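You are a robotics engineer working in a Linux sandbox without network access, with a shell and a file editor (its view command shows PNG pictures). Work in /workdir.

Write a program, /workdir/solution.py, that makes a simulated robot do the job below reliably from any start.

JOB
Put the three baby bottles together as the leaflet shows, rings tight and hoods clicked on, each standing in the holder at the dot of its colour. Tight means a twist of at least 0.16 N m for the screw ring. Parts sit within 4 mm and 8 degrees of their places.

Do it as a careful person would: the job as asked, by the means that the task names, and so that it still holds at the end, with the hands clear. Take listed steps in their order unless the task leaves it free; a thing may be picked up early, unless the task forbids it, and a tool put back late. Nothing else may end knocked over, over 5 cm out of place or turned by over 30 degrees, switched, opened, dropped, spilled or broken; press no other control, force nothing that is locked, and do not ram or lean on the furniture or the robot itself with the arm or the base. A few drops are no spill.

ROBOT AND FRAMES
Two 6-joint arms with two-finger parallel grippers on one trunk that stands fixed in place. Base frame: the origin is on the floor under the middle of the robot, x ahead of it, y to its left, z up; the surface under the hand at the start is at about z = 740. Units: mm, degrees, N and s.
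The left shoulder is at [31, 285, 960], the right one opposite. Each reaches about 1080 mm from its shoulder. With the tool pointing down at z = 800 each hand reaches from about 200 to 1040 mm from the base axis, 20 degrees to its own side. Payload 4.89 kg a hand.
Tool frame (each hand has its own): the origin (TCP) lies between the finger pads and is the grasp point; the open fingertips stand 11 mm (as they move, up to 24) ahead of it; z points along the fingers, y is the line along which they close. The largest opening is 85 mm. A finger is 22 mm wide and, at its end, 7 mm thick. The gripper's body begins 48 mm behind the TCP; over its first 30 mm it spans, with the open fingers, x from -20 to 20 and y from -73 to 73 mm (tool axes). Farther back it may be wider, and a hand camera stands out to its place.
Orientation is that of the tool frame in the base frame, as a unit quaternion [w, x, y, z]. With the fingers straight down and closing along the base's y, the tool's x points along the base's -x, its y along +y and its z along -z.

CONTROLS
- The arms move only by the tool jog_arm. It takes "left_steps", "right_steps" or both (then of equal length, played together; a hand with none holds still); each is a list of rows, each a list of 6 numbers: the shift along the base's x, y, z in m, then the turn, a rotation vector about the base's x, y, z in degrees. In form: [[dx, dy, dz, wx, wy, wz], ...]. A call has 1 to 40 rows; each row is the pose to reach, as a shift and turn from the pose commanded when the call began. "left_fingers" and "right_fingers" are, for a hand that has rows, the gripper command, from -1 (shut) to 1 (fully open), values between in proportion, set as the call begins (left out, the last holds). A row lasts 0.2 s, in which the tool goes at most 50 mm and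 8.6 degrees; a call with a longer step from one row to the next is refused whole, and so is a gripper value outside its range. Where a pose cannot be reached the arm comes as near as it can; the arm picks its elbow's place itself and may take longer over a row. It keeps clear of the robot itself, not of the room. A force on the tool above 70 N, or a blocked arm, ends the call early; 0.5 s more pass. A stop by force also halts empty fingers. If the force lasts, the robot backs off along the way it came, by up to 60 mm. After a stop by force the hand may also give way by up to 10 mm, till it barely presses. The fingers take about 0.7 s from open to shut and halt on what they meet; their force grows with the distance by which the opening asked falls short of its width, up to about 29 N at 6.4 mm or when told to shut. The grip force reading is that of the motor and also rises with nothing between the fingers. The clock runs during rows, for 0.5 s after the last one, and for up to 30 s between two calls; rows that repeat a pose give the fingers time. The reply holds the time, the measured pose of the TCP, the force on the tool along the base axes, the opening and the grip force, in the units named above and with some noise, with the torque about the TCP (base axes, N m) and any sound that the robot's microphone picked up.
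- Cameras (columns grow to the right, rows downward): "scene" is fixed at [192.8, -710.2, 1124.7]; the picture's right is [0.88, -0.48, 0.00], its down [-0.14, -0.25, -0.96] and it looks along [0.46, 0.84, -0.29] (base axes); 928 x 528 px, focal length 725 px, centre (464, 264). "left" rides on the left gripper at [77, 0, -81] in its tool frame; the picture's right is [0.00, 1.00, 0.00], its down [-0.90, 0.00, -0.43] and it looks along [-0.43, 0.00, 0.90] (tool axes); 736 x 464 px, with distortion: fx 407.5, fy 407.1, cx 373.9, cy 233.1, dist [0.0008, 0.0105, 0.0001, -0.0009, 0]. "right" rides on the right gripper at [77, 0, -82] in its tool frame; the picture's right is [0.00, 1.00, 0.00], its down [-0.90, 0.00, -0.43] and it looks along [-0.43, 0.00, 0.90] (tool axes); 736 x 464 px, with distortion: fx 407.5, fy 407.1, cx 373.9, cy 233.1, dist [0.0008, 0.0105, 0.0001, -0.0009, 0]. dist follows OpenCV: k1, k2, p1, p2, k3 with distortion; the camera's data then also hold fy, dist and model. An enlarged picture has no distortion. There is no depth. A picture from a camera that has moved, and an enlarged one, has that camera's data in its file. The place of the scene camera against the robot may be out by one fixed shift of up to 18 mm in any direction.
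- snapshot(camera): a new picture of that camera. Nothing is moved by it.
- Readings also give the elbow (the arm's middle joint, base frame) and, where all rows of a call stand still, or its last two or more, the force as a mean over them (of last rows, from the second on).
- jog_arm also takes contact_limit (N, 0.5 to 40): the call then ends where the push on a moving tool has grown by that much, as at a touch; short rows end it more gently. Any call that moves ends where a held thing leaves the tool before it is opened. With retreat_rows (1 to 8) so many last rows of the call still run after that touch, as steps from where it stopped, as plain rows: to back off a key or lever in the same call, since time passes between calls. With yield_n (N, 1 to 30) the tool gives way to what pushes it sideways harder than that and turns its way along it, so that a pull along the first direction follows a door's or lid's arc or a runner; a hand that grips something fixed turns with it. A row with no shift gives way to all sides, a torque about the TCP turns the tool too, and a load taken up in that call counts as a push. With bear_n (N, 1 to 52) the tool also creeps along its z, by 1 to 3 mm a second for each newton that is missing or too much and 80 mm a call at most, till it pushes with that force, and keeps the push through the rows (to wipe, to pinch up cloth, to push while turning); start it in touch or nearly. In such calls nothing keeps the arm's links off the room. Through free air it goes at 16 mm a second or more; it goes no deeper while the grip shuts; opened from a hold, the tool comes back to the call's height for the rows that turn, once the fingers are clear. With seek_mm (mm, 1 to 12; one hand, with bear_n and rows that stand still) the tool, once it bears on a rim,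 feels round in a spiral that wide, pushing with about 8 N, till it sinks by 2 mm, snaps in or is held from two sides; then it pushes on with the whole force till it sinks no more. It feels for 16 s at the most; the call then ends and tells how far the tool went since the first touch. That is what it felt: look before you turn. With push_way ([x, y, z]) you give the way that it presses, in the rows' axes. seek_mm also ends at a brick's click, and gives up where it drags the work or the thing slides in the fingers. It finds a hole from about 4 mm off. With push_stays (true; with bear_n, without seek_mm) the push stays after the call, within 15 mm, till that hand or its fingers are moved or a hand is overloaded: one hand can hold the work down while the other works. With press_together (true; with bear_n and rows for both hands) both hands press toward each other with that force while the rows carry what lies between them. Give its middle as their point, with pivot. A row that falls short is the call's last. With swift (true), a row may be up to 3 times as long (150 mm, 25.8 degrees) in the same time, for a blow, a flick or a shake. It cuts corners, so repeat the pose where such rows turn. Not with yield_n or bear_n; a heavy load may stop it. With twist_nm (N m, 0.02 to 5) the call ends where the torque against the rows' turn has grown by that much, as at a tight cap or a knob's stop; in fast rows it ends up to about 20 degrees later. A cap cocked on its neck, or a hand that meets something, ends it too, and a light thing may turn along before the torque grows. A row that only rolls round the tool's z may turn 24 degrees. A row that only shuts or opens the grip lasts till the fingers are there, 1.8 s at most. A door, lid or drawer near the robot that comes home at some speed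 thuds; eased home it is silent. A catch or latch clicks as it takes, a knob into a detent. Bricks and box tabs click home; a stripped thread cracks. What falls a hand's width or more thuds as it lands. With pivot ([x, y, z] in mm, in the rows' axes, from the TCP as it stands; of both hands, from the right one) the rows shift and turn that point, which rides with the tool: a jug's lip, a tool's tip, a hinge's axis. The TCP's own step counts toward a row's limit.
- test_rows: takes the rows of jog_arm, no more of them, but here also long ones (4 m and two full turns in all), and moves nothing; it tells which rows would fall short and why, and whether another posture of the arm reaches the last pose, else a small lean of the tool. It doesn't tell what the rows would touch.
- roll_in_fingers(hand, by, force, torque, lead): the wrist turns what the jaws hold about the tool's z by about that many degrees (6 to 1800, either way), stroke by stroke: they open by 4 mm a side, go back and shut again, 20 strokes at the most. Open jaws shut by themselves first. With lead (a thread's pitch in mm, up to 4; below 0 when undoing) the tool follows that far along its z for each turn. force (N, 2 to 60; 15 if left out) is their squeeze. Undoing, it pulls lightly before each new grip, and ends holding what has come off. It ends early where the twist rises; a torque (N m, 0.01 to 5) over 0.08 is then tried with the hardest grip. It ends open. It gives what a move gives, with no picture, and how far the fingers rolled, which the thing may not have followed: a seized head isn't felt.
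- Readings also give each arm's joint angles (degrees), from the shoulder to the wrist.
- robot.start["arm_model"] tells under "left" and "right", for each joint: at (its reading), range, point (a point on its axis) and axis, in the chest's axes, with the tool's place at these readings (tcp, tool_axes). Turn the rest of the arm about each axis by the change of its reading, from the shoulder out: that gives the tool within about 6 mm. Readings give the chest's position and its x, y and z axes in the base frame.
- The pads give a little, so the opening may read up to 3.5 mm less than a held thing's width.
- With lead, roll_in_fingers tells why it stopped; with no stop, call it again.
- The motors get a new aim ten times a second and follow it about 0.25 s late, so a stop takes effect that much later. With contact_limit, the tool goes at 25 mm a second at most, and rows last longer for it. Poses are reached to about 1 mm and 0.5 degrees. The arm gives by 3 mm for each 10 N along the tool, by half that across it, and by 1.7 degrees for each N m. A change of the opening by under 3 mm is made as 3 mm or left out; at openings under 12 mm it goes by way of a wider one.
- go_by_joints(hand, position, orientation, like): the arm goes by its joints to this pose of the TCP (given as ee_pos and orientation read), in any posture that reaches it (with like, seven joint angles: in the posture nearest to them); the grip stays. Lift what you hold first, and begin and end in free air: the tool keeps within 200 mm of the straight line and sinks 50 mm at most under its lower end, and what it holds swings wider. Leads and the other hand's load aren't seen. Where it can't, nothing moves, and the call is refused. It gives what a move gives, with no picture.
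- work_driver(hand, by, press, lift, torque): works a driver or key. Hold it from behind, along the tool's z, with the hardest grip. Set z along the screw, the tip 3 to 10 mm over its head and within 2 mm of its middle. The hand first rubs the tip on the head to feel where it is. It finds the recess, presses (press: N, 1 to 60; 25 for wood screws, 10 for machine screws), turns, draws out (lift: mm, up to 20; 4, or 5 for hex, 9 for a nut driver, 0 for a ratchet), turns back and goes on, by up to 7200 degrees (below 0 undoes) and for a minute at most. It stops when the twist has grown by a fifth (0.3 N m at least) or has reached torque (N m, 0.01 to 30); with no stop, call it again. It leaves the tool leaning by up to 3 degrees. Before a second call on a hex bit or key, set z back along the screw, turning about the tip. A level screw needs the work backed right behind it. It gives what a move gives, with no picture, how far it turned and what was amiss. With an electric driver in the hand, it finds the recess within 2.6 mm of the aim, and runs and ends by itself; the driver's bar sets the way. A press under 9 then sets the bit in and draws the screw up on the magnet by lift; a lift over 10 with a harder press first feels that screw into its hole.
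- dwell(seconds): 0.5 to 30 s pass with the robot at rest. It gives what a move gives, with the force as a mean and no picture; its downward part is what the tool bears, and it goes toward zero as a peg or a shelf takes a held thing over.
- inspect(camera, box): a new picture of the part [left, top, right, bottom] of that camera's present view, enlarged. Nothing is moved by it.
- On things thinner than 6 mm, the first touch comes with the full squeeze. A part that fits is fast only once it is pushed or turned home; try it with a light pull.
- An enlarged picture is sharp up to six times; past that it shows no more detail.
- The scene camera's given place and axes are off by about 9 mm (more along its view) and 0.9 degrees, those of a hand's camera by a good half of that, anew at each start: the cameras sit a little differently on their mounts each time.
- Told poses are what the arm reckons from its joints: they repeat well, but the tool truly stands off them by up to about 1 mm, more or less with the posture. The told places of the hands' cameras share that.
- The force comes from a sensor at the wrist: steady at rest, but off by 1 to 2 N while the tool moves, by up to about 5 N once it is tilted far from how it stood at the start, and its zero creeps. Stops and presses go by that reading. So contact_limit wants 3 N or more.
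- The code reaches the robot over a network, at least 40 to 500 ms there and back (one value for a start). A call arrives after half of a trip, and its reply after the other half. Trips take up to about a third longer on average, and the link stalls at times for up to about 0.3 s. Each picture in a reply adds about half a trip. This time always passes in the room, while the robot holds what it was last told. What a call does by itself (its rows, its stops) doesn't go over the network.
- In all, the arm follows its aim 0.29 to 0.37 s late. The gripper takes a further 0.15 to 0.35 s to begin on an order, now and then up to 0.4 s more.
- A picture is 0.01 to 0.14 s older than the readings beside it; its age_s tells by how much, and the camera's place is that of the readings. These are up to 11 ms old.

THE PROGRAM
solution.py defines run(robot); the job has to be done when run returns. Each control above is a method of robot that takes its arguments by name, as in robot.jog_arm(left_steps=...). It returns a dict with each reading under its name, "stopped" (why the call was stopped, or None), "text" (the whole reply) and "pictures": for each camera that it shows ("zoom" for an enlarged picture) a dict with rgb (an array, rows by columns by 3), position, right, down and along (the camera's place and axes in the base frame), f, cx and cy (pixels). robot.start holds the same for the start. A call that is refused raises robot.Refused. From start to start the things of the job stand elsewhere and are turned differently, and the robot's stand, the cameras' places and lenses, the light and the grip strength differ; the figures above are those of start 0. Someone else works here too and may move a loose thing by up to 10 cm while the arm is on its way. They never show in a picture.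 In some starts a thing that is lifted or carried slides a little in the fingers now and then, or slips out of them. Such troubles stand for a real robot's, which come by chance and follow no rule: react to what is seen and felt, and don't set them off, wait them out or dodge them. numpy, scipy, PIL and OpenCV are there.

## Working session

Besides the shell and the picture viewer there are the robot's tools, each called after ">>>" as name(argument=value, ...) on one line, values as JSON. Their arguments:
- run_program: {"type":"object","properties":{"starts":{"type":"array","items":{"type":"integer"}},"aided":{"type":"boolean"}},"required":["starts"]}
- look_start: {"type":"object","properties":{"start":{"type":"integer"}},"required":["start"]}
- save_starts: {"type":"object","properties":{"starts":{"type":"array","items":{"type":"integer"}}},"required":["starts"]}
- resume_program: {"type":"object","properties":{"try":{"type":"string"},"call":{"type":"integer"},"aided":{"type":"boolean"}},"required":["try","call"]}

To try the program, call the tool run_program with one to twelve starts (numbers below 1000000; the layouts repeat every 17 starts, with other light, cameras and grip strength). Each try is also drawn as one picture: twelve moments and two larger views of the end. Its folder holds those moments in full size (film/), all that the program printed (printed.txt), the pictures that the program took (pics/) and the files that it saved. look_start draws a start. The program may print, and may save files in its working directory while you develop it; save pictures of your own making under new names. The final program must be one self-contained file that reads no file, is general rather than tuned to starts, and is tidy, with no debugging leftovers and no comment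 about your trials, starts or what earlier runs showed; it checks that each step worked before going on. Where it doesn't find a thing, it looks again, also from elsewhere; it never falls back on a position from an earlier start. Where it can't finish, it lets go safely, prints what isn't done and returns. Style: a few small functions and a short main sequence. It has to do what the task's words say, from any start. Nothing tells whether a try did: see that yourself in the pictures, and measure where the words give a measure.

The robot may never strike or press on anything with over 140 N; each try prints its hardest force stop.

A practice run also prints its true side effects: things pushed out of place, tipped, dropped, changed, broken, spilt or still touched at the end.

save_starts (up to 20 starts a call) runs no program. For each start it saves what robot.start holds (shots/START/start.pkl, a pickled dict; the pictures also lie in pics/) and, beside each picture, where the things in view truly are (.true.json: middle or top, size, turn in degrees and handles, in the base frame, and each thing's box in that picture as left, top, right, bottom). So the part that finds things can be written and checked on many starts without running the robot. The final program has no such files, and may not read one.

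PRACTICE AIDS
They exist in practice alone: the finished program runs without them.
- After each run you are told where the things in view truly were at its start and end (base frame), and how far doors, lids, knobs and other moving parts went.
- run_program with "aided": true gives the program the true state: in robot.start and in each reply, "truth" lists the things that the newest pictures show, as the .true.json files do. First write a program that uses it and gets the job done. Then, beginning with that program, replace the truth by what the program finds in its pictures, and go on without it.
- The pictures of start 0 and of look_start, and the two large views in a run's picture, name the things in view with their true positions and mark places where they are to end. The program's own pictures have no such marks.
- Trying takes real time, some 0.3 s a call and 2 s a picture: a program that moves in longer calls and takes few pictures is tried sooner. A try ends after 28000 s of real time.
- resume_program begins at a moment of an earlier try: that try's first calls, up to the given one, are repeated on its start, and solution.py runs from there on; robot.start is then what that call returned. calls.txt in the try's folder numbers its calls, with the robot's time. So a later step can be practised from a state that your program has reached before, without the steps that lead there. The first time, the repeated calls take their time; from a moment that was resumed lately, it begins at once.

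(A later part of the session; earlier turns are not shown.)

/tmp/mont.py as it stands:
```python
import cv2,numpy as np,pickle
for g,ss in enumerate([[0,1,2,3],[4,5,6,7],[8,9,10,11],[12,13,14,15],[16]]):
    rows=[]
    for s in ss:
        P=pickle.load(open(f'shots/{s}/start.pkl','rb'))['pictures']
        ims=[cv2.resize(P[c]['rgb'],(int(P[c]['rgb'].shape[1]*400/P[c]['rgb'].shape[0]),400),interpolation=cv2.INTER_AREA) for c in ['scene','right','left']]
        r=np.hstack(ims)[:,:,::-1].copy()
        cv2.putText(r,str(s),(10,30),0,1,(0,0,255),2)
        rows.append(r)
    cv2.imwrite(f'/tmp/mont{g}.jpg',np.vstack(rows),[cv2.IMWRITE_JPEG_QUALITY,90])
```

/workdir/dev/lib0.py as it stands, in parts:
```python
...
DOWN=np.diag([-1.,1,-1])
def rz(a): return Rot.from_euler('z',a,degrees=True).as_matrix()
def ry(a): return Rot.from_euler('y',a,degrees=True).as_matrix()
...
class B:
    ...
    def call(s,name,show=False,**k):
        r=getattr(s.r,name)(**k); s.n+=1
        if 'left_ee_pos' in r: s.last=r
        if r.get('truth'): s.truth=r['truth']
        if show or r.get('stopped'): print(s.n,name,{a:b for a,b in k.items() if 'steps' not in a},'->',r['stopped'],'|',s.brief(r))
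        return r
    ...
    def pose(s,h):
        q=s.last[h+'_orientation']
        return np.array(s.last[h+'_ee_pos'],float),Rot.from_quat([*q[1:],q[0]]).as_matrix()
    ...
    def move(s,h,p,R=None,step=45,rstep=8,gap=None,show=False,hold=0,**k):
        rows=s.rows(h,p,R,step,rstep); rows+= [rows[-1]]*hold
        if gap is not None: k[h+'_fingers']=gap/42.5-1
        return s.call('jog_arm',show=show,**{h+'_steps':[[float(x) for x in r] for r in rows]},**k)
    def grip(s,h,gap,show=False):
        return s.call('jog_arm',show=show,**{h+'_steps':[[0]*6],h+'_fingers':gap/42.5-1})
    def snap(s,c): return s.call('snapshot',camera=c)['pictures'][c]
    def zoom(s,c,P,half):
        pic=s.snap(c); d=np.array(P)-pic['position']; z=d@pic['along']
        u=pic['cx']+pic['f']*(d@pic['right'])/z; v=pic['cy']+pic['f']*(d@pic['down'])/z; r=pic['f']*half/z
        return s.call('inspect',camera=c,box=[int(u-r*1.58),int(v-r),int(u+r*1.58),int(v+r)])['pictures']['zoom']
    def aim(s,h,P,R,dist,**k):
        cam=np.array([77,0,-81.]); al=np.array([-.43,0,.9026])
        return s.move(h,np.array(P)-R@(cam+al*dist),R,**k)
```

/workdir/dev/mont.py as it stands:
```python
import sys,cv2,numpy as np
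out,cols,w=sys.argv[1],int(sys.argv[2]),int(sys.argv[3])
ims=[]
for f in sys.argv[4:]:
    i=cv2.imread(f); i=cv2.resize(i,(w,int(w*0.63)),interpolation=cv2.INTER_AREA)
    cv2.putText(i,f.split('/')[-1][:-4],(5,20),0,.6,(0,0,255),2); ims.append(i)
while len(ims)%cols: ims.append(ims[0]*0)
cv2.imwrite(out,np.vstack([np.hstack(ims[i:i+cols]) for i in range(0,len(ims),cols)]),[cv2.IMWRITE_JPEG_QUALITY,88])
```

View /tmp/a.jpg

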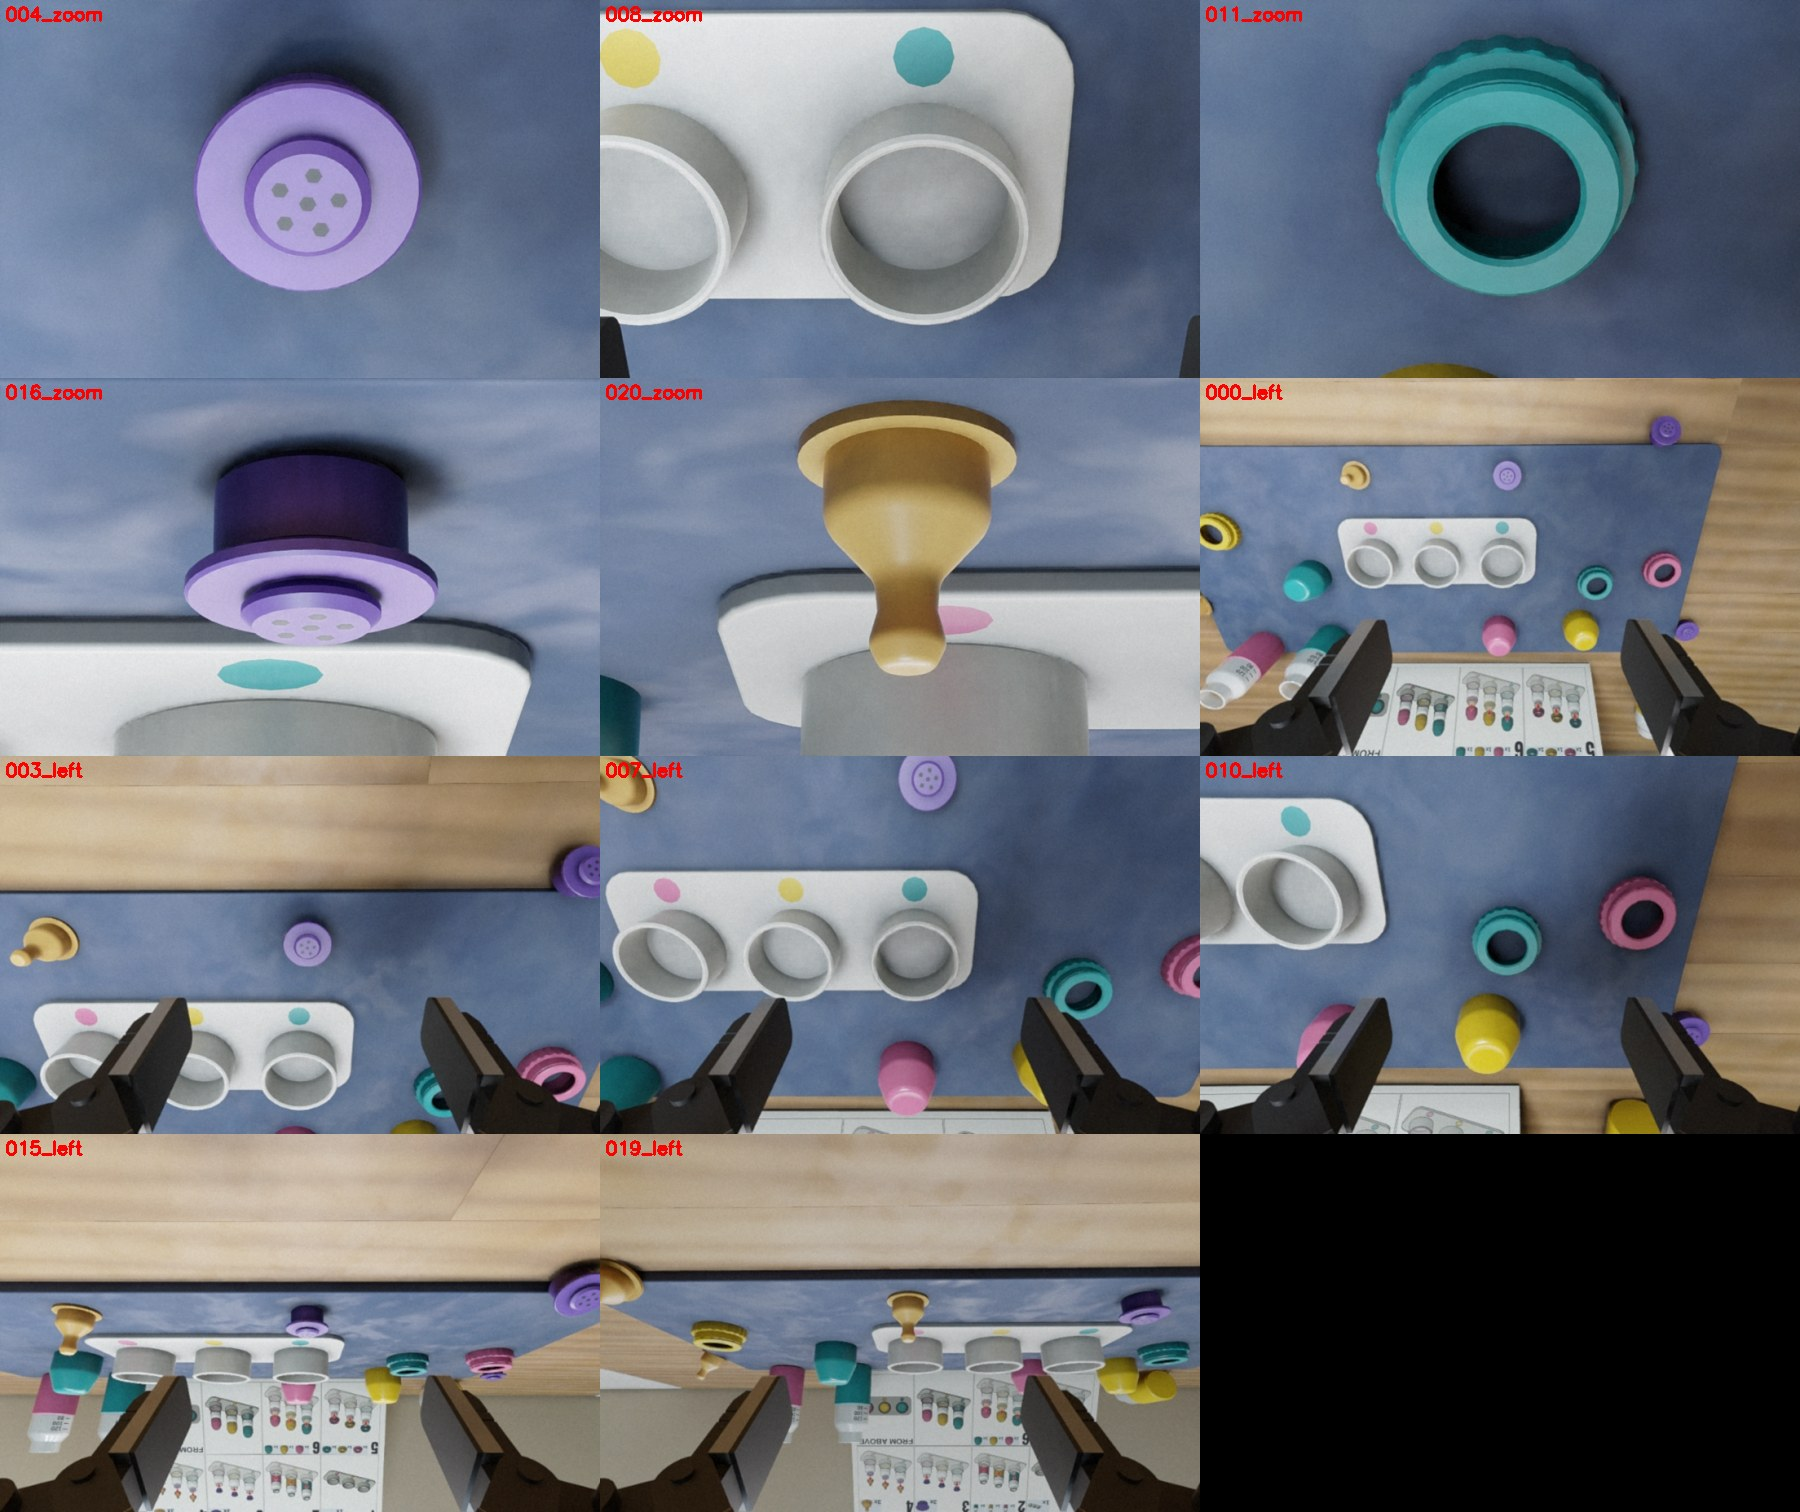

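```bash
cd /workdir; cat runs/003_start0/calls.txt | head -8; cat dev/lib0.py > solution.py; cat >> solution.py <<'EOF'
def run(robot):
    b=B(robot)
    R=ry(-58)@DOWN
    b.move('right',[450,-300,950],DOWN)
    b.aim('right',[595,-195,759],ry(-52)@DOWN,300); b.zoom('right',[595,-195,759],22)
    b.aim('right',[663,-91,772],ry(-55)@DOWN,330); b.zoom('right',[663,-91,772],28)
    b.aim('right',[770,-86,835],ry(-64)@DOWN,380); b.zoom('right',[770,-86,835],32)
    b.zoom('right',[770,-86,805],62)
    b.move('right',[450,-300,1000],DOWN)
    b.aim('left',[880,130,850],ry(-35)@DOWN,430); b.zoom('left',[880,130,850],125)
    b.move('left',[500,200,1000],ry(-70)@DOWN); b.snap('left')
    b.move('left',[500,400,1000],ry(-70)@DOWN); b.snap('left')
    b.move('left',[500,300,1100],ry(-70)@DOWN); b.snap('left')
    b.snap('scene')
EOF
```

```text
1 1.2 s jog_arm
2 2.7 s jog_arm
3 3.0 s snapshot
4 3.5 s inspect
5 5.1 s jog_arm
6 5.4 s snapshot
7 5.9 s inspect
8 7.7 s jog_arm
```

>>> run_program(starts=[0])

```text
start 0: the program ran to its end; ended at 25 s after 23 calls; force stops 0; side effects: none; picture: runs/004_start0/film.png
truly, at the start (base frame, mm): bottle holder middle [626.0, 90.0, 767.0], turned -90.0 degrees; baby bottle middle [770.0, -86.0, 805.0], turned -132.0 degrees; vent insert middle [756.0, 453.0, 750.0], turned -101.0 degrees; bottle teat middle [479.0, -213.0, 764.0], turned 156.0 degrees; baby bottle middle [902.0, 424.0, 766.0], turned -90.0 degrees; vent insert middle [477.0, 364.0, 755.0], turned -49.0 degrees; bottle teat middle [524.0, -3.0, 768.0], turned -111.0 degrees; baby bottle middle [783.0, -192.0, 805.0], turned -153.0 degrees; vent insert middle [523.0, 183.0, 760.0], turned 25.0 degrees; bottle teat middle [710.0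, -273.0, 764.0], turned -101.0 degrees; screw ring middle [672.0, 305.0, 759.0], turned -52.0 degrees; bottle hood middle [663.0, -91.0, 772.0], turned 25.0 degrees; screw ring middle [595.0, -195.0, 759.0], turned 28.0 degrees; bottle hood middle [745.0, 290.0, 772.0], turned -90.0 degrees; screw ring middle [652.0, 394.0, 759.0], turned -104.0 degrees; bottle hood middle [755.0, 170.0, 772.0], turned 81.0 degrees
truly, at the end (base frame, mm): bottle holder middle [626.0, 90.0, 767.0], turned -90.0 degrees; baby bottle middle [770.0, -86.0, 805.0], turned -132.0 degrees; vent insert middle [756.0, 453.0, 750.0], turned -101.0 degrees; bottle teat middle [479.0, -213.0, 764.0], turned 156.0 degrees; baby bottle middle [902.0, 424.0, 766.0], turned -90.0 degrees; vent insert middle [477.0, 364.0, 755.0], turned -49.0 degrees; bottle teat middle [524.0, -3.0, 768.0], turned -111.0 degrees; baby bottle middle [783.0, -192.0, 805.0], turned -153.0 degrees; vent insert middle [523.0, 183.0, 760.0], turned 25.0 degrees; bottle teat middle [710.0, -273.0, 764.0], turned -101.0 degrees; screw ring middle [672.0, 305.0, 759.0], turned -52.0 degrees; bottle hood middle [663.0, -91.0, 772.0], turned 25.0 degrees; screw ring middle [595.0, -195.0, 759.0], turned 28.0 degrees; bottle hood middle [745.0, 290.0, 772.0], turned -90.0 degrees; screw ring middle [652.0, 394.0, 759.0], turned -104.0 degrees; bottle hood middle [755.0, 170.0, 772.0], turned 81.0 degrees
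```

```bash
cd /workdir; ls runs/004_start0/pics/*.png; python3 dev/mont.py /tmp/a.jpg 3 640 runs/004_start0/pics/*zoom.png $(ls runs/004_start0/pics/*left.png | tail -3) $(ls runs/004_start0/pics/*scene.png | tail -1)
```

```text
runs/004_start0/pics/000_left.png
runs/004_start0/pics/000_right.png
runs/004_start0/pics/000_scene.png
runs/004_start0/pics/003_right.png
runs/004_start0/pics/004_zoom.png
runs/004_start0/pics/007_right.png
runs/004_start0/pics/008_zoom.png
runs/004_start0/pics/010_right.png
runs/004_start0/pics/011_zoom.png
runs/004_start0/pics/012_right.png
runs/004_start0/pics/013_zoom.png
runs/004_start0/pics/017_left.png
runs/004_start0/pics/018_zoom.png
runs/004_start0/pics/020_left.png
runs/004_start0/pics/023_left.png
runs/004_start0/pics/025_left.png
runs/004_start0/pics/026_scene.png
```

View /tmp/a.jpg

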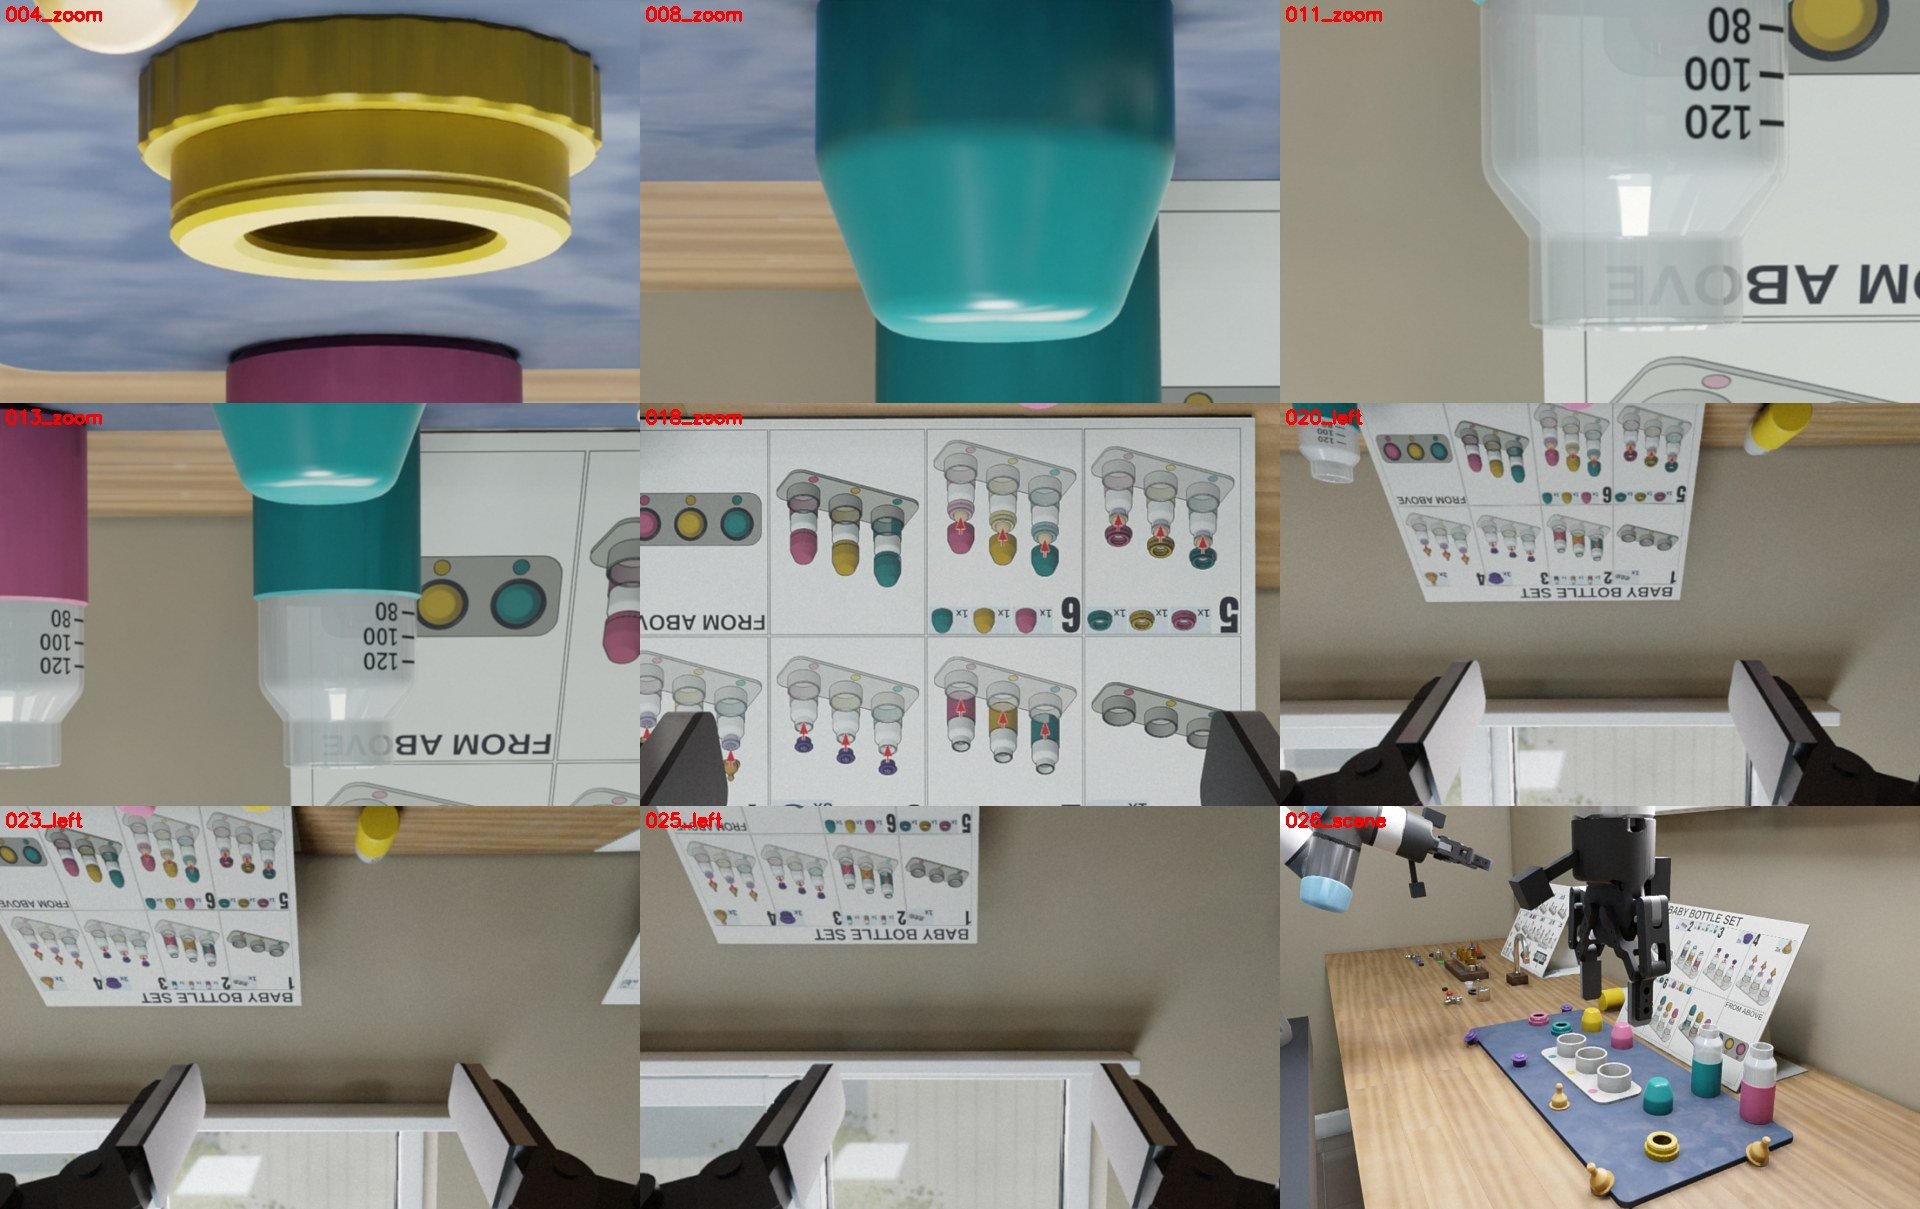

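```bash
cd /workdir; cat dev/lib0.py > solution.py; cat >> solution.py <<'EOF'
def run(robot):
    b=B(robot)
    b.move('left',[450,400,1000],DOWN)
    P=np.array([540,-80,930.])
    a=np.degrees(np.arctan2(P[1]+710,P[0]-193))
    for yaw,gap in [(a-90,85),(a,85),(a,50),(a,0)]:
        b.move('right',P,rz(yaw)@DOWN,gap=gap,hold=4,show=True)
        b.zoom('scene',P+[0,0,95],135)
    b.move('right',P+[0,-200,0],DOWN,gap=85)
EOF
```

```text
(no output)
```

>>> run_program(starts=[0], aided=true)

```text
start 0: the program ran to its end; ended at 19 s after 14 calls; force stops 0; side effects: none; picture: runs/005_start0/film.png
truly, at the start (base frame, mm): bottle holder middle [626.0, 90.0, 767.0], turned -90.0 degrees; baby bottle middle [770.0, -86.0, 805.0], turned -132.0 degrees; vent insert middle [756.0, 453.0, 750.0], turned -101.0 degrees; bottle teat middle [479.0, -213.0, 764.0], turned 156.0 degrees; baby bottle middle [902.0, 424.0, 766.0], turned -90.0 degrees; vent insert middle [477.0, 364.0, 755.0], turned -49.0 degrees; bottle teat middle [524.0, -3.0, 768.0], turned -111.0 degrees; baby bottle middle [783.0, -192.0, 805.0], turned -153.0 degrees; vent insert middle [523.0, 183.0, 760.0], turned 25.0 degrees; bottle teat middle [710.0, -273.0, 764.0], turned -101.0 degrees; screw ring middle [672.0, 305.0, 759.0], turned -52.0 degrees; bottle hood middle [663.0, -91.0, 772.0], turned 25.0 degrees; screw ring middle [595.0, -195.0, 759.0], turned 28.0 degrees; bottle hood middle [745.0, 290.0, 772.0], turned -90.0 degrees; screw ring middle [652.0, 394.0, 759.0], turned -104.0 degrees; bottle hood middle [755.0, 170.0, 772.0], turned 81.0 degrees
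truly, at the end (base frame, mm): bottle holder middle [626.0, 90.0, 767.0], turned -90.0 degrees; baby bottle middle [770.0, -86.0, 805.0], turned -132.0 degrees; vent insert middle [756.0, 453.0, 750.0], turned -101.0 degrees; bottle teat middle [479.0, -213.0, 764.0], turned 156.0 degrees; baby bottle middle [902.0, 424.0, 766.0], turned -90.0 degrees; vent insert middle [477.0, 364.0, 755.0], turned -49.0 degrees; bottle teat middle [524.0, -3.0, 768.0], turned -111.0 degrees; baby bottle middle [783.0, -192.0, 805.0], turned -153.0 degrees; vent insert middle [523.0, 183.0, 760.0], turned 25.0 degrees; bottle teat middle [710.0, -273.0, 764.0], turned -101.0 degrees; screw ring middle [672.0, 305.0, 759.0], turned -52.0 degrees; bottle hood middle [663.0, -91.0, 772.0], turned 25.0 degrees; screw ring middle [595.0, -195.0, 759.0], turned 28.0 degrees; bottle hood middle [745.0, 290.0, 772.0], turned -90.0 degrees; screw ring middle [652.0, 394.0, 759.0], turned -104.0 degrees; bottle hood middle [755.0, 170.0, 772.0], turned 81.0 degrees
2 jog_arm {'right_fingers': 1.0} -> None | clock: 5.1 ; left_ee_pos: [449.8, 399.8, 1000.4] ; left_ft_force: [0.2, 0.1, 0.4] ; left_mean force: [0.31, 0.02, 0.58] ; left_moment: [-0.01, 0.04, 0.01] ; left_finger_gap: 85.0 ; left_finger_force: 0.1 ; right_ee_pos: [540.1, -79.9, 929.6] ; right_ft_force: [0.0, -0.1, -0.4] ; right_mean force: [0.25, 0.35, -0.29] ; right_moment: [0.02, -0.01, 0.0] ; right_finger_gap: 85.0 ; right_finger_force: 0.0 ; right joints allow a turn about the tool's z of: [120.0, -220.0]
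5 jog_arm {'right_fingers': 1.0} -> None | clock: 10.1 ; left_ee_pos: [449.8, 399.7, 1000.4] ; left_ft_force: [0.6, 0.1, 0.8] ; left_mean force: [0.33, 0.14, 0.66] ; left_moment: [-0.01, 0.09, 0.01] ; left_finger_gap: 85.0 ; left_finger_force: 0.1 ; right_ee_pos: [539.9, -80.4, 930.1] ; right_ft_force: [-0.5, -0.4, -0.2] ; right_mean force: [-0.18, -0.2, -0.22] ; right_moment: [0.07, -0.08, -0.01] ; right_finger_gap: 85.0 ; right_finger_force: 0.0 ; right joints allow a turn about the tool's z of: [210.0, -130.0]
8 jog_arm {'right_fingers': 0.17647058823529416} -> None | clock: 12.9 ; left_ee_pos: [449.8, 399.7, 1000.4] ; left_ft_force: [0.4, 0.0, 0.6] ; left_mean force: [0.34, 0.11, 0.65] ; left_moment: [0.0, 0.07, 0.0] ; left_finger_gap: 85.0 ; left_finger_force: 0.0 ; right_ee_pos: [540.4, -79.7, 930.2] ; right_ft_force: [-0.6, -0.2, 0.0] ; right_mean force: [-0.5, -0.3, -0.09] ; right_moment: [0.03, -0.1, 0.0] ; right_finger_gap: 50.3 ; right_finger_force: 0.0 ; right joints allow a turn about the tool's z of: [210.0, -130.0]
11 jog_arm {'right_fingers': -1.0} -> None | clock: 15.8 ; left_ee_pos: [449.8, 399.7, 1000.4] ; left_ft_force: [0.3, 0.2, 0.8] ; left_mean force: [0.31, 0.12, 0.6] ; left_moment: [-0.02, 0.05, 0.01] ; left_finger_gap: 85.0 ; left_finger_force: 0.1 ; right_ee_pos: [539.1, -80.1, 930.2] ; right_ft_force: [0.4, 0.0, -0.5] ; right_mean force: [0.35, 0.01, -0.5] ; right_moment: [-0.01, 0.05, -0.01] ; right_finger_gap: 0.0 ; right_finger_force: 23.6 ; right joints allow a turn about the tool's z of: [210.0, -130.0]
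```

```bash
cd /workdir; cat > /tmp/g.py <<'EOF'
import cv2,json,glob,numpy as np,sys
sys.path.insert(0,'dev')
from lib0 import *
P=np.array([540,-80,930.]); a=np.degrees(np.arctan2(P[1]+710,P[0]-193))
out=[]
for f,yaw,ax in zip(sorted(glob.glob('runs/005_start0/pics/*zoom.png')),[a-90,a,a,a],[0,1,1,1]):
    im=cv2.imread(f); c=json.load(open(f[:-3]+'json')); R=rz(yaw)@DOWN
    def pr(t):
        d=P+R@np.array(t,float)-c['position']; z=d@c['along']; return int(c['cx']+c['f']*(d@c['right'])/z),int(c['cy']+c['f']*(d@c['down'])/z)
    for u in range(-120,121,20):
        for w in range(-220,41,20):
            t=[0,0,w]; t[ax]=u
            cv2.circle(im,pr(t),3 if (u%100==0 and w%100==0) else 1,(0,0,255) if u>=0 else (0,255,0),-1)
    out.append(im[:,180:760])
cv2.imwrite('/tmp/a.jpg',np.vstack([np.hstack(out[:2]),np.hstack(out[2:])]))
EOF
python3 /tmp/g.py
```

```text
(no output)
```

View /tmp/a.jpg

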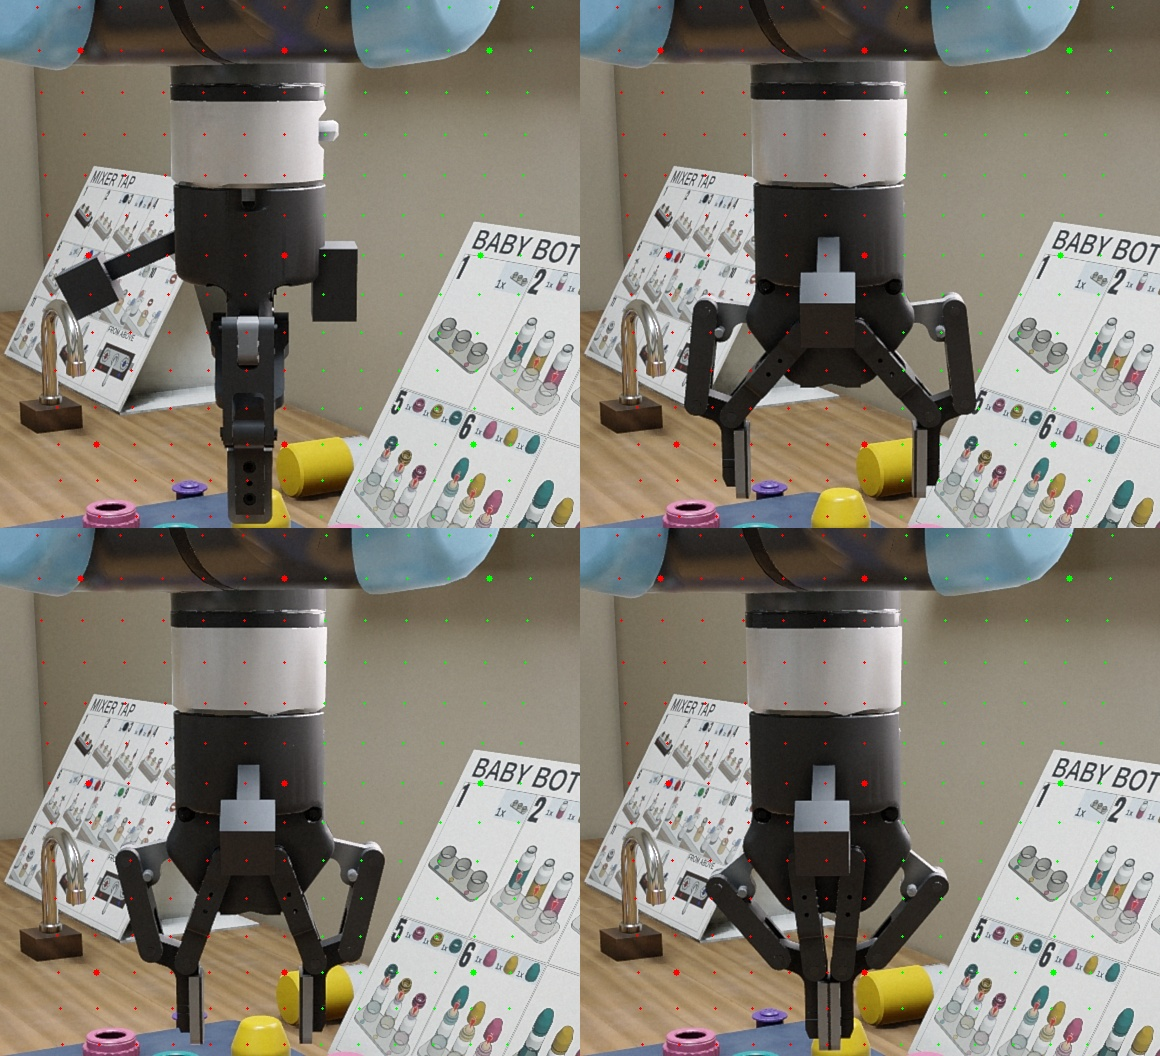

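```bash
cd /workdir; cat > dev/vis0.py <<'EOF'
import cv2,json,numpy as np
np.set_printoptions(precision=2, suppress=True, linewidth=200)
def load(f):
    c=json.load(open(f[:-3]+'json')); c={k:(np.array(v) if isinstance(v,list) else v) for k,v in c.items()}
    c['rgb']=cv2.imread(f)[:,:,::-1].copy(); return c
def ray(c,u,v):
    d=c['along']+c['right']*(u-c['cx'])/c['f']+c['down']*(v-c['cy'])/c.get('fy',c['f']); return d/np.linalg.norm(d)
def onz(c,u,v,z):
    d=ray(c,u,v); return c['position']+d*(z-c['position'][2])/d[2]
def proj(c,P):
    d=np.asarray(P,float)-c['position']; z=d@c['along']
    return np.stack([c['cx']+c['f']*(d@c['right'])/z,c['cy']+c.get('fy',c['f'])*(d@c['down'])/z],-1)
def tri(cs,uvs):
    A=np.zeros((3,3));b=np.zeros(3)
    for c,uv in zip(cs,uvs):
        d=ray(c,*uv); M=np.eye(3)-np.outer(d,d); A+=M; b+=M@c['position']
    return np.linalg.solve(A,b)
def ortho(c,z,x0,x1,y0,y1,s=4):
    X,Y=np.meshgrid(np.arange(x0,x1,1/s),np.arange(y0,y1,1/s),indexing='ij')
    uv=proj(c,np.stack([X,Y,X*0+z],-1)).astype(np.float32)
    return cv2.remap(c['rgb'],uv[...,0],uv[...,1],cv2.INTER_CUBIC)
EOF
cat > /tmp/g.py <<'EOF'
import sys; sys.path.insert(0,'dev')
from vis0 import *
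c=load('runs/003_start0/pics/007_left.png')
out=[]
for z in (756,784):
    o=ortho(c,z,570,690,-50,230,5).copy()
    for x in range(570,690,10):
        for y in range(-50,230,10): cv2.circle(o,((y+50)*5,(x-570)*5),3 if x%50==0 and y%50==0 else 1,(255,0,0),-1)
    out.append(o)
cv2.imwrite('/tmp/a.jpg',np.vstack(out)[:,:,::-1])
k=736/640
a,b,d=[load(f'runs/004_start0/pics/{n}_left.png') for n in ('020','023','025')]
print('leaflet top left',tri([a,b,d],[((1680-1280)*k,(597-403)*k),(301*k,(1005-806)*k),((977-640)*k,(942-806)*k)]))
print('leaflet top right',tri([a,b,d],[((1424-1280)*k,(601-403)*k),(46*k,(1006-806)*k),((718-640)*k,(942-806)*k)]))
print('sill corner',tri([a,d],[((1840-1280)*k,(725-403)*k),((1140-640)*k,(1073-806)*k)]),tri([a,d],[((1840-1280)*k,(712-403)*k),((1140-640)*k,(1060-806)*k)]))
print('wall',onz(a,(1850-1280)*k,(450-403)*k,740),onz(b,450*k,(852-806)*k,740))
e=load('runs/003_start0/pics/000_left.png'); print('leaflet foot',onz(e,478,350,740),onz(e,240,350,740), 'mat',onz(e,640,82,750),onz(e,300,84,750),onz(e,300,337,750))
EOF
python3 /tmp/g.py
```

```text
leaflet top left [ 978.78  319.43 1003.28]
leaflet top right [ 980.77 -102.26 1006.57]
sill corner [ 980.96  596.51 1221.03] [ 983.7   596.82 1199.22]
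wall [1069.88  642.87  740.  ] [1040.09  577.36  740.  ]
leaflet foot [828.77 320.7  740.  ] [828.87   2.42 740.  ] mat [490.56 436.38 750.  ] [492.   111.16 750.  ] [798.53  86.8  750.  ]
```

View /tmp/a.jpg

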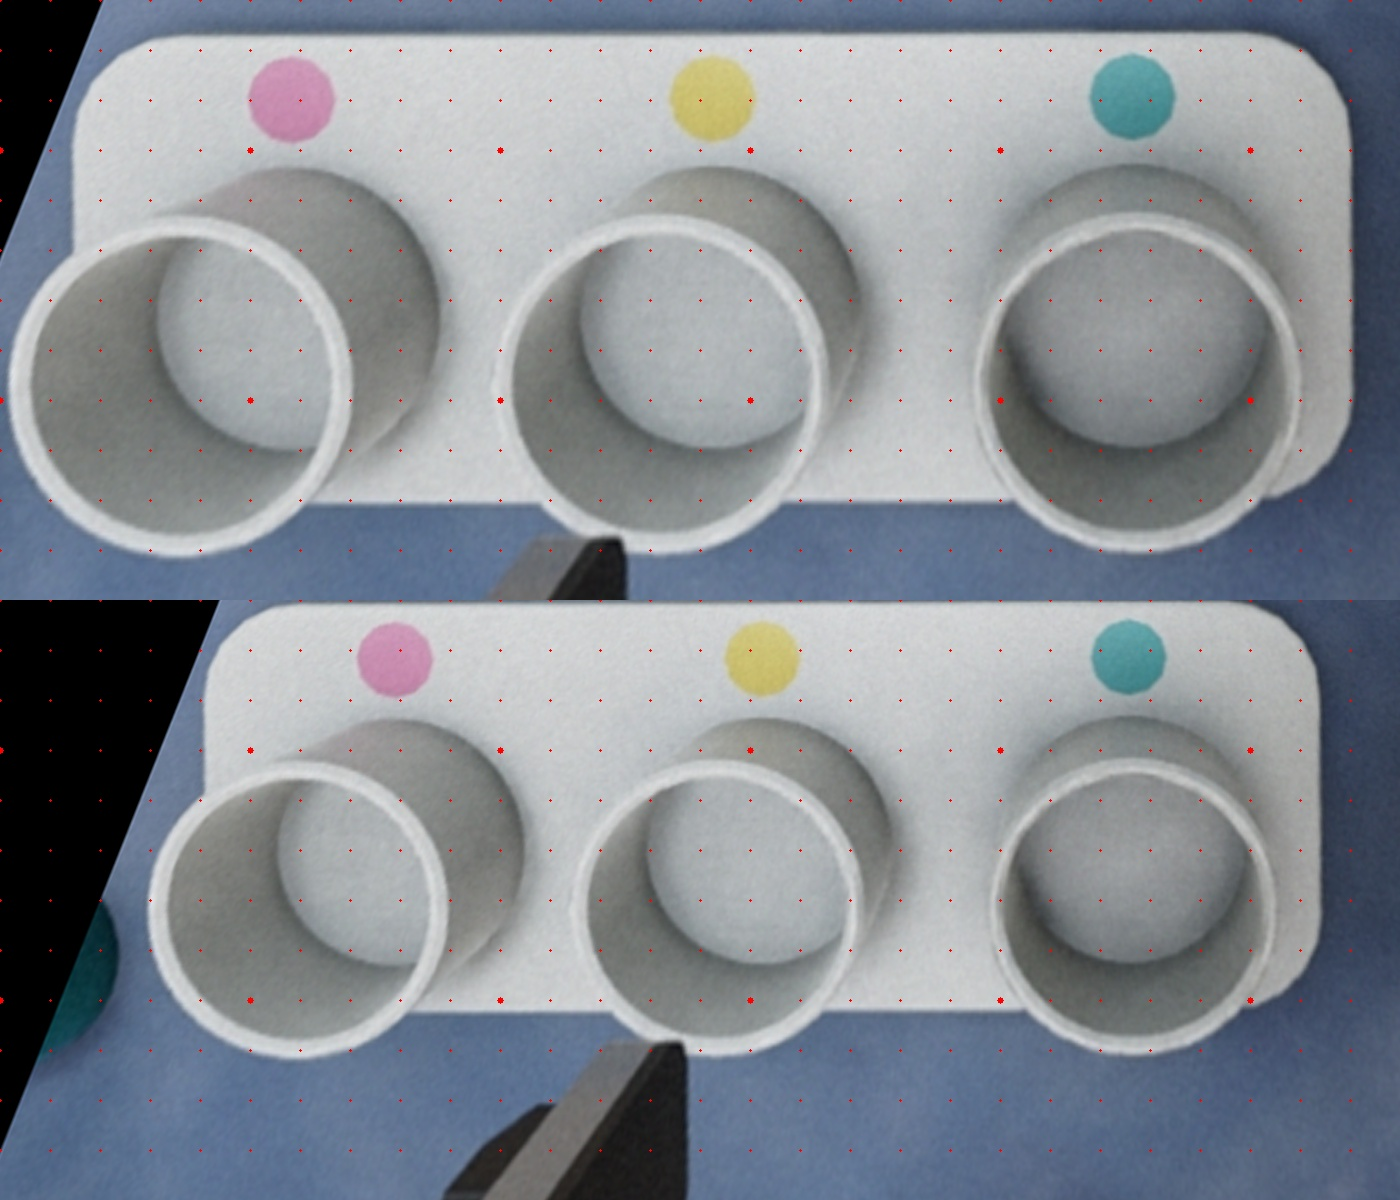

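```bash
cd /workdir; cat >> dev/lib0.py <<'EOF'
def tip(g): return 10.6+np.sqrt(57.15**2-(g/2-4.9)**2)-43.0
def things(robot,name): return [np.array(t['centre']) for t in robot.start['truth'] if t['name']==name]
def say(b,h,tag,r=None):
    r=r or b.last
    std=('clock','left_','right_','chest','left joints','right joints')
    extra=[l for l in r['text'].split('\n') if not l.startswith(std)]
    print(b.n,tag,r['clock'],r[h+'_ee_pos'],'F',r.get(h+'_mean force',r[h+'_ft_force']),'M',r[h+'_moment'],'gap',r[h+'_finger_gap'],r[h+'_finger_force'],r['stopped'],extra)
def goto(b,h,p,R=None,**k):
    b.move(h,p,R,**k)
def pick(b,h,xy,ztip,width,yaw=0,up=960):
    R=rz(yaw)@DOWN
    p=b.pose(h)[0]; b.move(h,[p[0],p[1],max(p[2],up)])
    b.move(h,[*xy[:2],up],R,gap=min(85,width+22))
    z=ztip+tip(width)
    b.move(h,[*xy[:2],z+20],R); b.move(h,[*xy[:2],z],R,step=10,hold=1); say(b,h,'at')
    b.grip(h,0); say(b,h,'grip')
    b.move(h,[*xy[:2],up],R); say(b,h,'lift')
    return z
EOF
cat dev/lib0.py > solution.py; cat >> solution.py <<'EOF'
def run(robot):
    b=B(robot); b.r.__class__
    H=[t for t in robot.start['truth'] if 'holder' in t['name']][0]
    cup=np.array(H['centre'])+rz(H['yaw'])@[-86,10,0]
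    print(cup)
    for t in robot.start['truth']: print(t['name'],t['centre'],t['tilt'])
    b.move('left',[450,450,1000],DOWN)
    h='right'
    z=pick(b,h,[767,-32],750+57,50,up=980)
    b.snap(h)
    b.move(h,[*cup[:2],980],DOWN); b.move(h,[*cup[:2],z+40],DOWN,hold=2); say(b,h,'over'); b.snap(h)
    b.move(h,[*cup[:2],z-5],DOWN,contact_limit=6); say(b,h,'down')
    r=b.call('jog_arm',right_steps=[[0]*6]*5,bear_n=10,seek_mm=3); say(b,h,'seek')
    b.call('dwell',seconds=.6); say(b,h,'dwell')
    b.zoom('scene',cup+[0,0,50],90)
    r=b.call('jog_arm',right_steps=[[0,0,0,0,0,-2*i] for i in range(1,11)],twist_nm=.3); say(b,h,'twist')
    b.call('dwell',seconds=.6); say(b,h,'dwell')
    b.grip(h,70); b.move(h,[*cup[:2],980],DOWN); b.snap('scene'); print([t for t in b.truth if 'baby' in t['name'] or 'holder' in t['name']])
    b.move(h,[500,-300,1000],DOWN)
EOF
```

```text
(no output)
```

>>> run_program(starts=[8], aided=true)

```text
start 8: the program ran to its end; ended at 49 s after 22 calls; force stops 0; side effects: none; picture: runs/006_start8/film.png
truly, at the start (base frame, mm): bottle holder middle [677.0, 151.0, 767.0], turned -92.0 degrees; baby bottle middle [767.0, -32.0, 805.0], turned -98.0 degrees; vent insert middle [633.0, 441.0, 760.0], turned -130.0 degrees; bottle teat middle [609.0, -87.0, 768.0], turned -146.0 degrees; baby bottle middle [825.0, 473.0, 805.0], turned 52.0 degrees; vent insert middle [562.0, 99.0, 760.0], turned -99.0 degrees; bottle teat middle [550.0, -212.0, 763.0], turned 133.0 degrees; baby bottle middle [801.0, -129.0, 805.0], turned -43.0 degrees; vent insert middle [596.0, 383.0, 760.0], turned 132.0 degrees; bottle teat middle [538.0, -97.0, 768.0], turned -158.0 degrees; screw ring middle [722.0, 333.0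, 759.0], turned -115.0 degrees; bottle hood middle [688.0, -49.0, 772.0], turned -92.0 degrees; screw ring middle [614.0, -167.0, 759.0], turned 178.0 degrees; bottle hood middle [804.0, 346.0, 772.0], turned -92.0 degrees; screw ring middle [741.0, 462.0, 759.0], turned -123.0 degrees; bottle hood middle [789.0, 185.0, 772.0], turned 83.0 degrees
truly, at the end (base frame, mm): bottle holder middle [677.0, 152.0, 767.0], turned -93.0 degrees; baby bottle middle [692.0, 237.0, 811.0], turned -118.0 degrees; vent insert middle [633.0, 441.0, 760.0], turned -130.0 degrees; bottle teat middle [609.0, -87.0, 768.0], turned -146.0 degrees; baby bottle middle [825.0, 473.0, 805.0], turned 52.0 degrees; vent insert middle [562.0, 99.0, 760.0], turned -99.0 degrees; bottle teat middle [550.0, -212.0, 763.0], turned 133.0 degrees; baby bottle middle [801.0, -129.0, 805.0], turned -43.0 degrees; vent insert middle [596.0, 383.0, 760.0], turned 132.0 degrees; bottle teat middle [538.0, -97.0, 768.0], turned -158.0 degrees; screw ring middle [722.0, 333.0, 759.0], turned -115.0 degrees; bottle hood middle [688.0, -49.0, 772.0], turned -92.0 degrees; screw ring middle [614.0, -167.0, 759.0], turned 178.0 degrees; bottle hood middle [804.0, 346.0, 772.0], turned -92.0 degrees; screw ring middle [741.0, 462.0, 759.0], turned -123.0 degrees; bottle hood middle [789.0, 185.0, 772.0], turned 83.0 degrees
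8, -31.9, 829.5] F [-0.36, -0.97, 2.97] M [0.05, 0.05, 0.01] gap 48.4 26.7 None []
7 lift 11.6 [766.8, -31.9, 977.9] F [-0.4, -0.1, -0.7] M [0.01, -0.05, -0.02] gap 48.4 26.8 None []
10 over 15.4 [690.7, 236.3, 868.2] F [-0.24, 0.12, -0.49] M [0.02, -0.05, 0.01] gap 48.4 26.5 None []
12 jog_arm {'contact_limit': 6} -> stopped in row 2 (right hand): the force on the tool changed by as much as was asked; the commanded pose now lies on the row's line, as far along as the tool got | clock: 17.8 ; left_ee_pos: [449.9, 450.1, 1000.2] ; left_ft_force: [0.4, -0.3, -0.2] ; left_moment: [0.04, 0.07, 0.0] ; left_finger_gap: 85.1 ; left_finger_force: 0.1 ; right_ee_pos: [689.5, 236.2, 835.5] ; right_ft_force: [-0.4, -0.2, 0.8] ; right_moment: [0.01, -0.08, -0.02] ; right_finger_gap: 48.4 ; right_finger_force: 26.3 ; right joints allow a turn about the tool's z of: [130.0, -210.0] ; stopped in row 2 (right hand): the force on the tool changed by as much as was asked; the commanded pose now lies on the row's line, as far along as the tool got
12 down 17.8 [689.5, 236.2, 835.5] F [-0.4, -0.2, 0.8] M [0.01, -0.08, -0.02] gap 48.4 26.3 stopped in row 2 (right hand): the force on the tool changed by as much as was asked; the commanded pose now lies on the row's line, as far along as the tool got ["stopped in row 2 (right hand): the force on the tool changed by as much as was asked; the commanded pose now lies on the row's line, as far along as the tool got"]
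13 seek 35.2 [692.4, 237.0, 835.6] F [-0.64, -0.18, 7.56] M [0.07, -0.08, 0.02] gap 48.4 27.2 None ['the right tool went since the first touch: [2.9, 0.6, -0.1]']
14 dwell 36.3 [692.4, 236.9, 835.6] F [-1.52, 2.81, 7.84] M [0.05, -0.13, 0.01] gap 48.4 26.7 None []
17 twist 40.5 [692.9, 236.2, 835.3] F [0.2, 1.4, 7.8] M [0.02, 0.0, 0.04] gap 48.4 26.4 None []
18 dwell 41.6 [692.8, 236.1, 835.3] F [0.35, 1.22, 7.32] M [0.01, -0.03, -0.01] gap 48.4 26.7 None []
[{'name': 'bottle holder', 'centre': [677.0, 152.0, 767.0], 'size': [262.0, 96.0, 34.0], 'yaw': -93.0, 'tilt': 0, 'foot_top_z': [750.0, 784.0]}, {'name': 'baby bottle', 'centre': [692.0, 237.0, 811.0], 'size': [52.0, 52.0, 110.0], 'yaw': -118.0, 'tilt': 0, 'foot_top_z': [756.0, 866.0]}, {'name': 'baby bottle', 'centre': [825.0, 473.0, 805.0], 'size': [52.0, 52.0, 110.0], 'yaw': 52.0, 'tilt': 0, 'foot_top_z': [750.0, 860.0]}, {'name': 'baby bottle', 'centre': [801.0, -129.0, 805.0], 'size': [52.0, 52.0, 110.0], 'yaw': -43.0, 'tilt': 0, 'foot_top_z': [750.0, 860.0]}]
```

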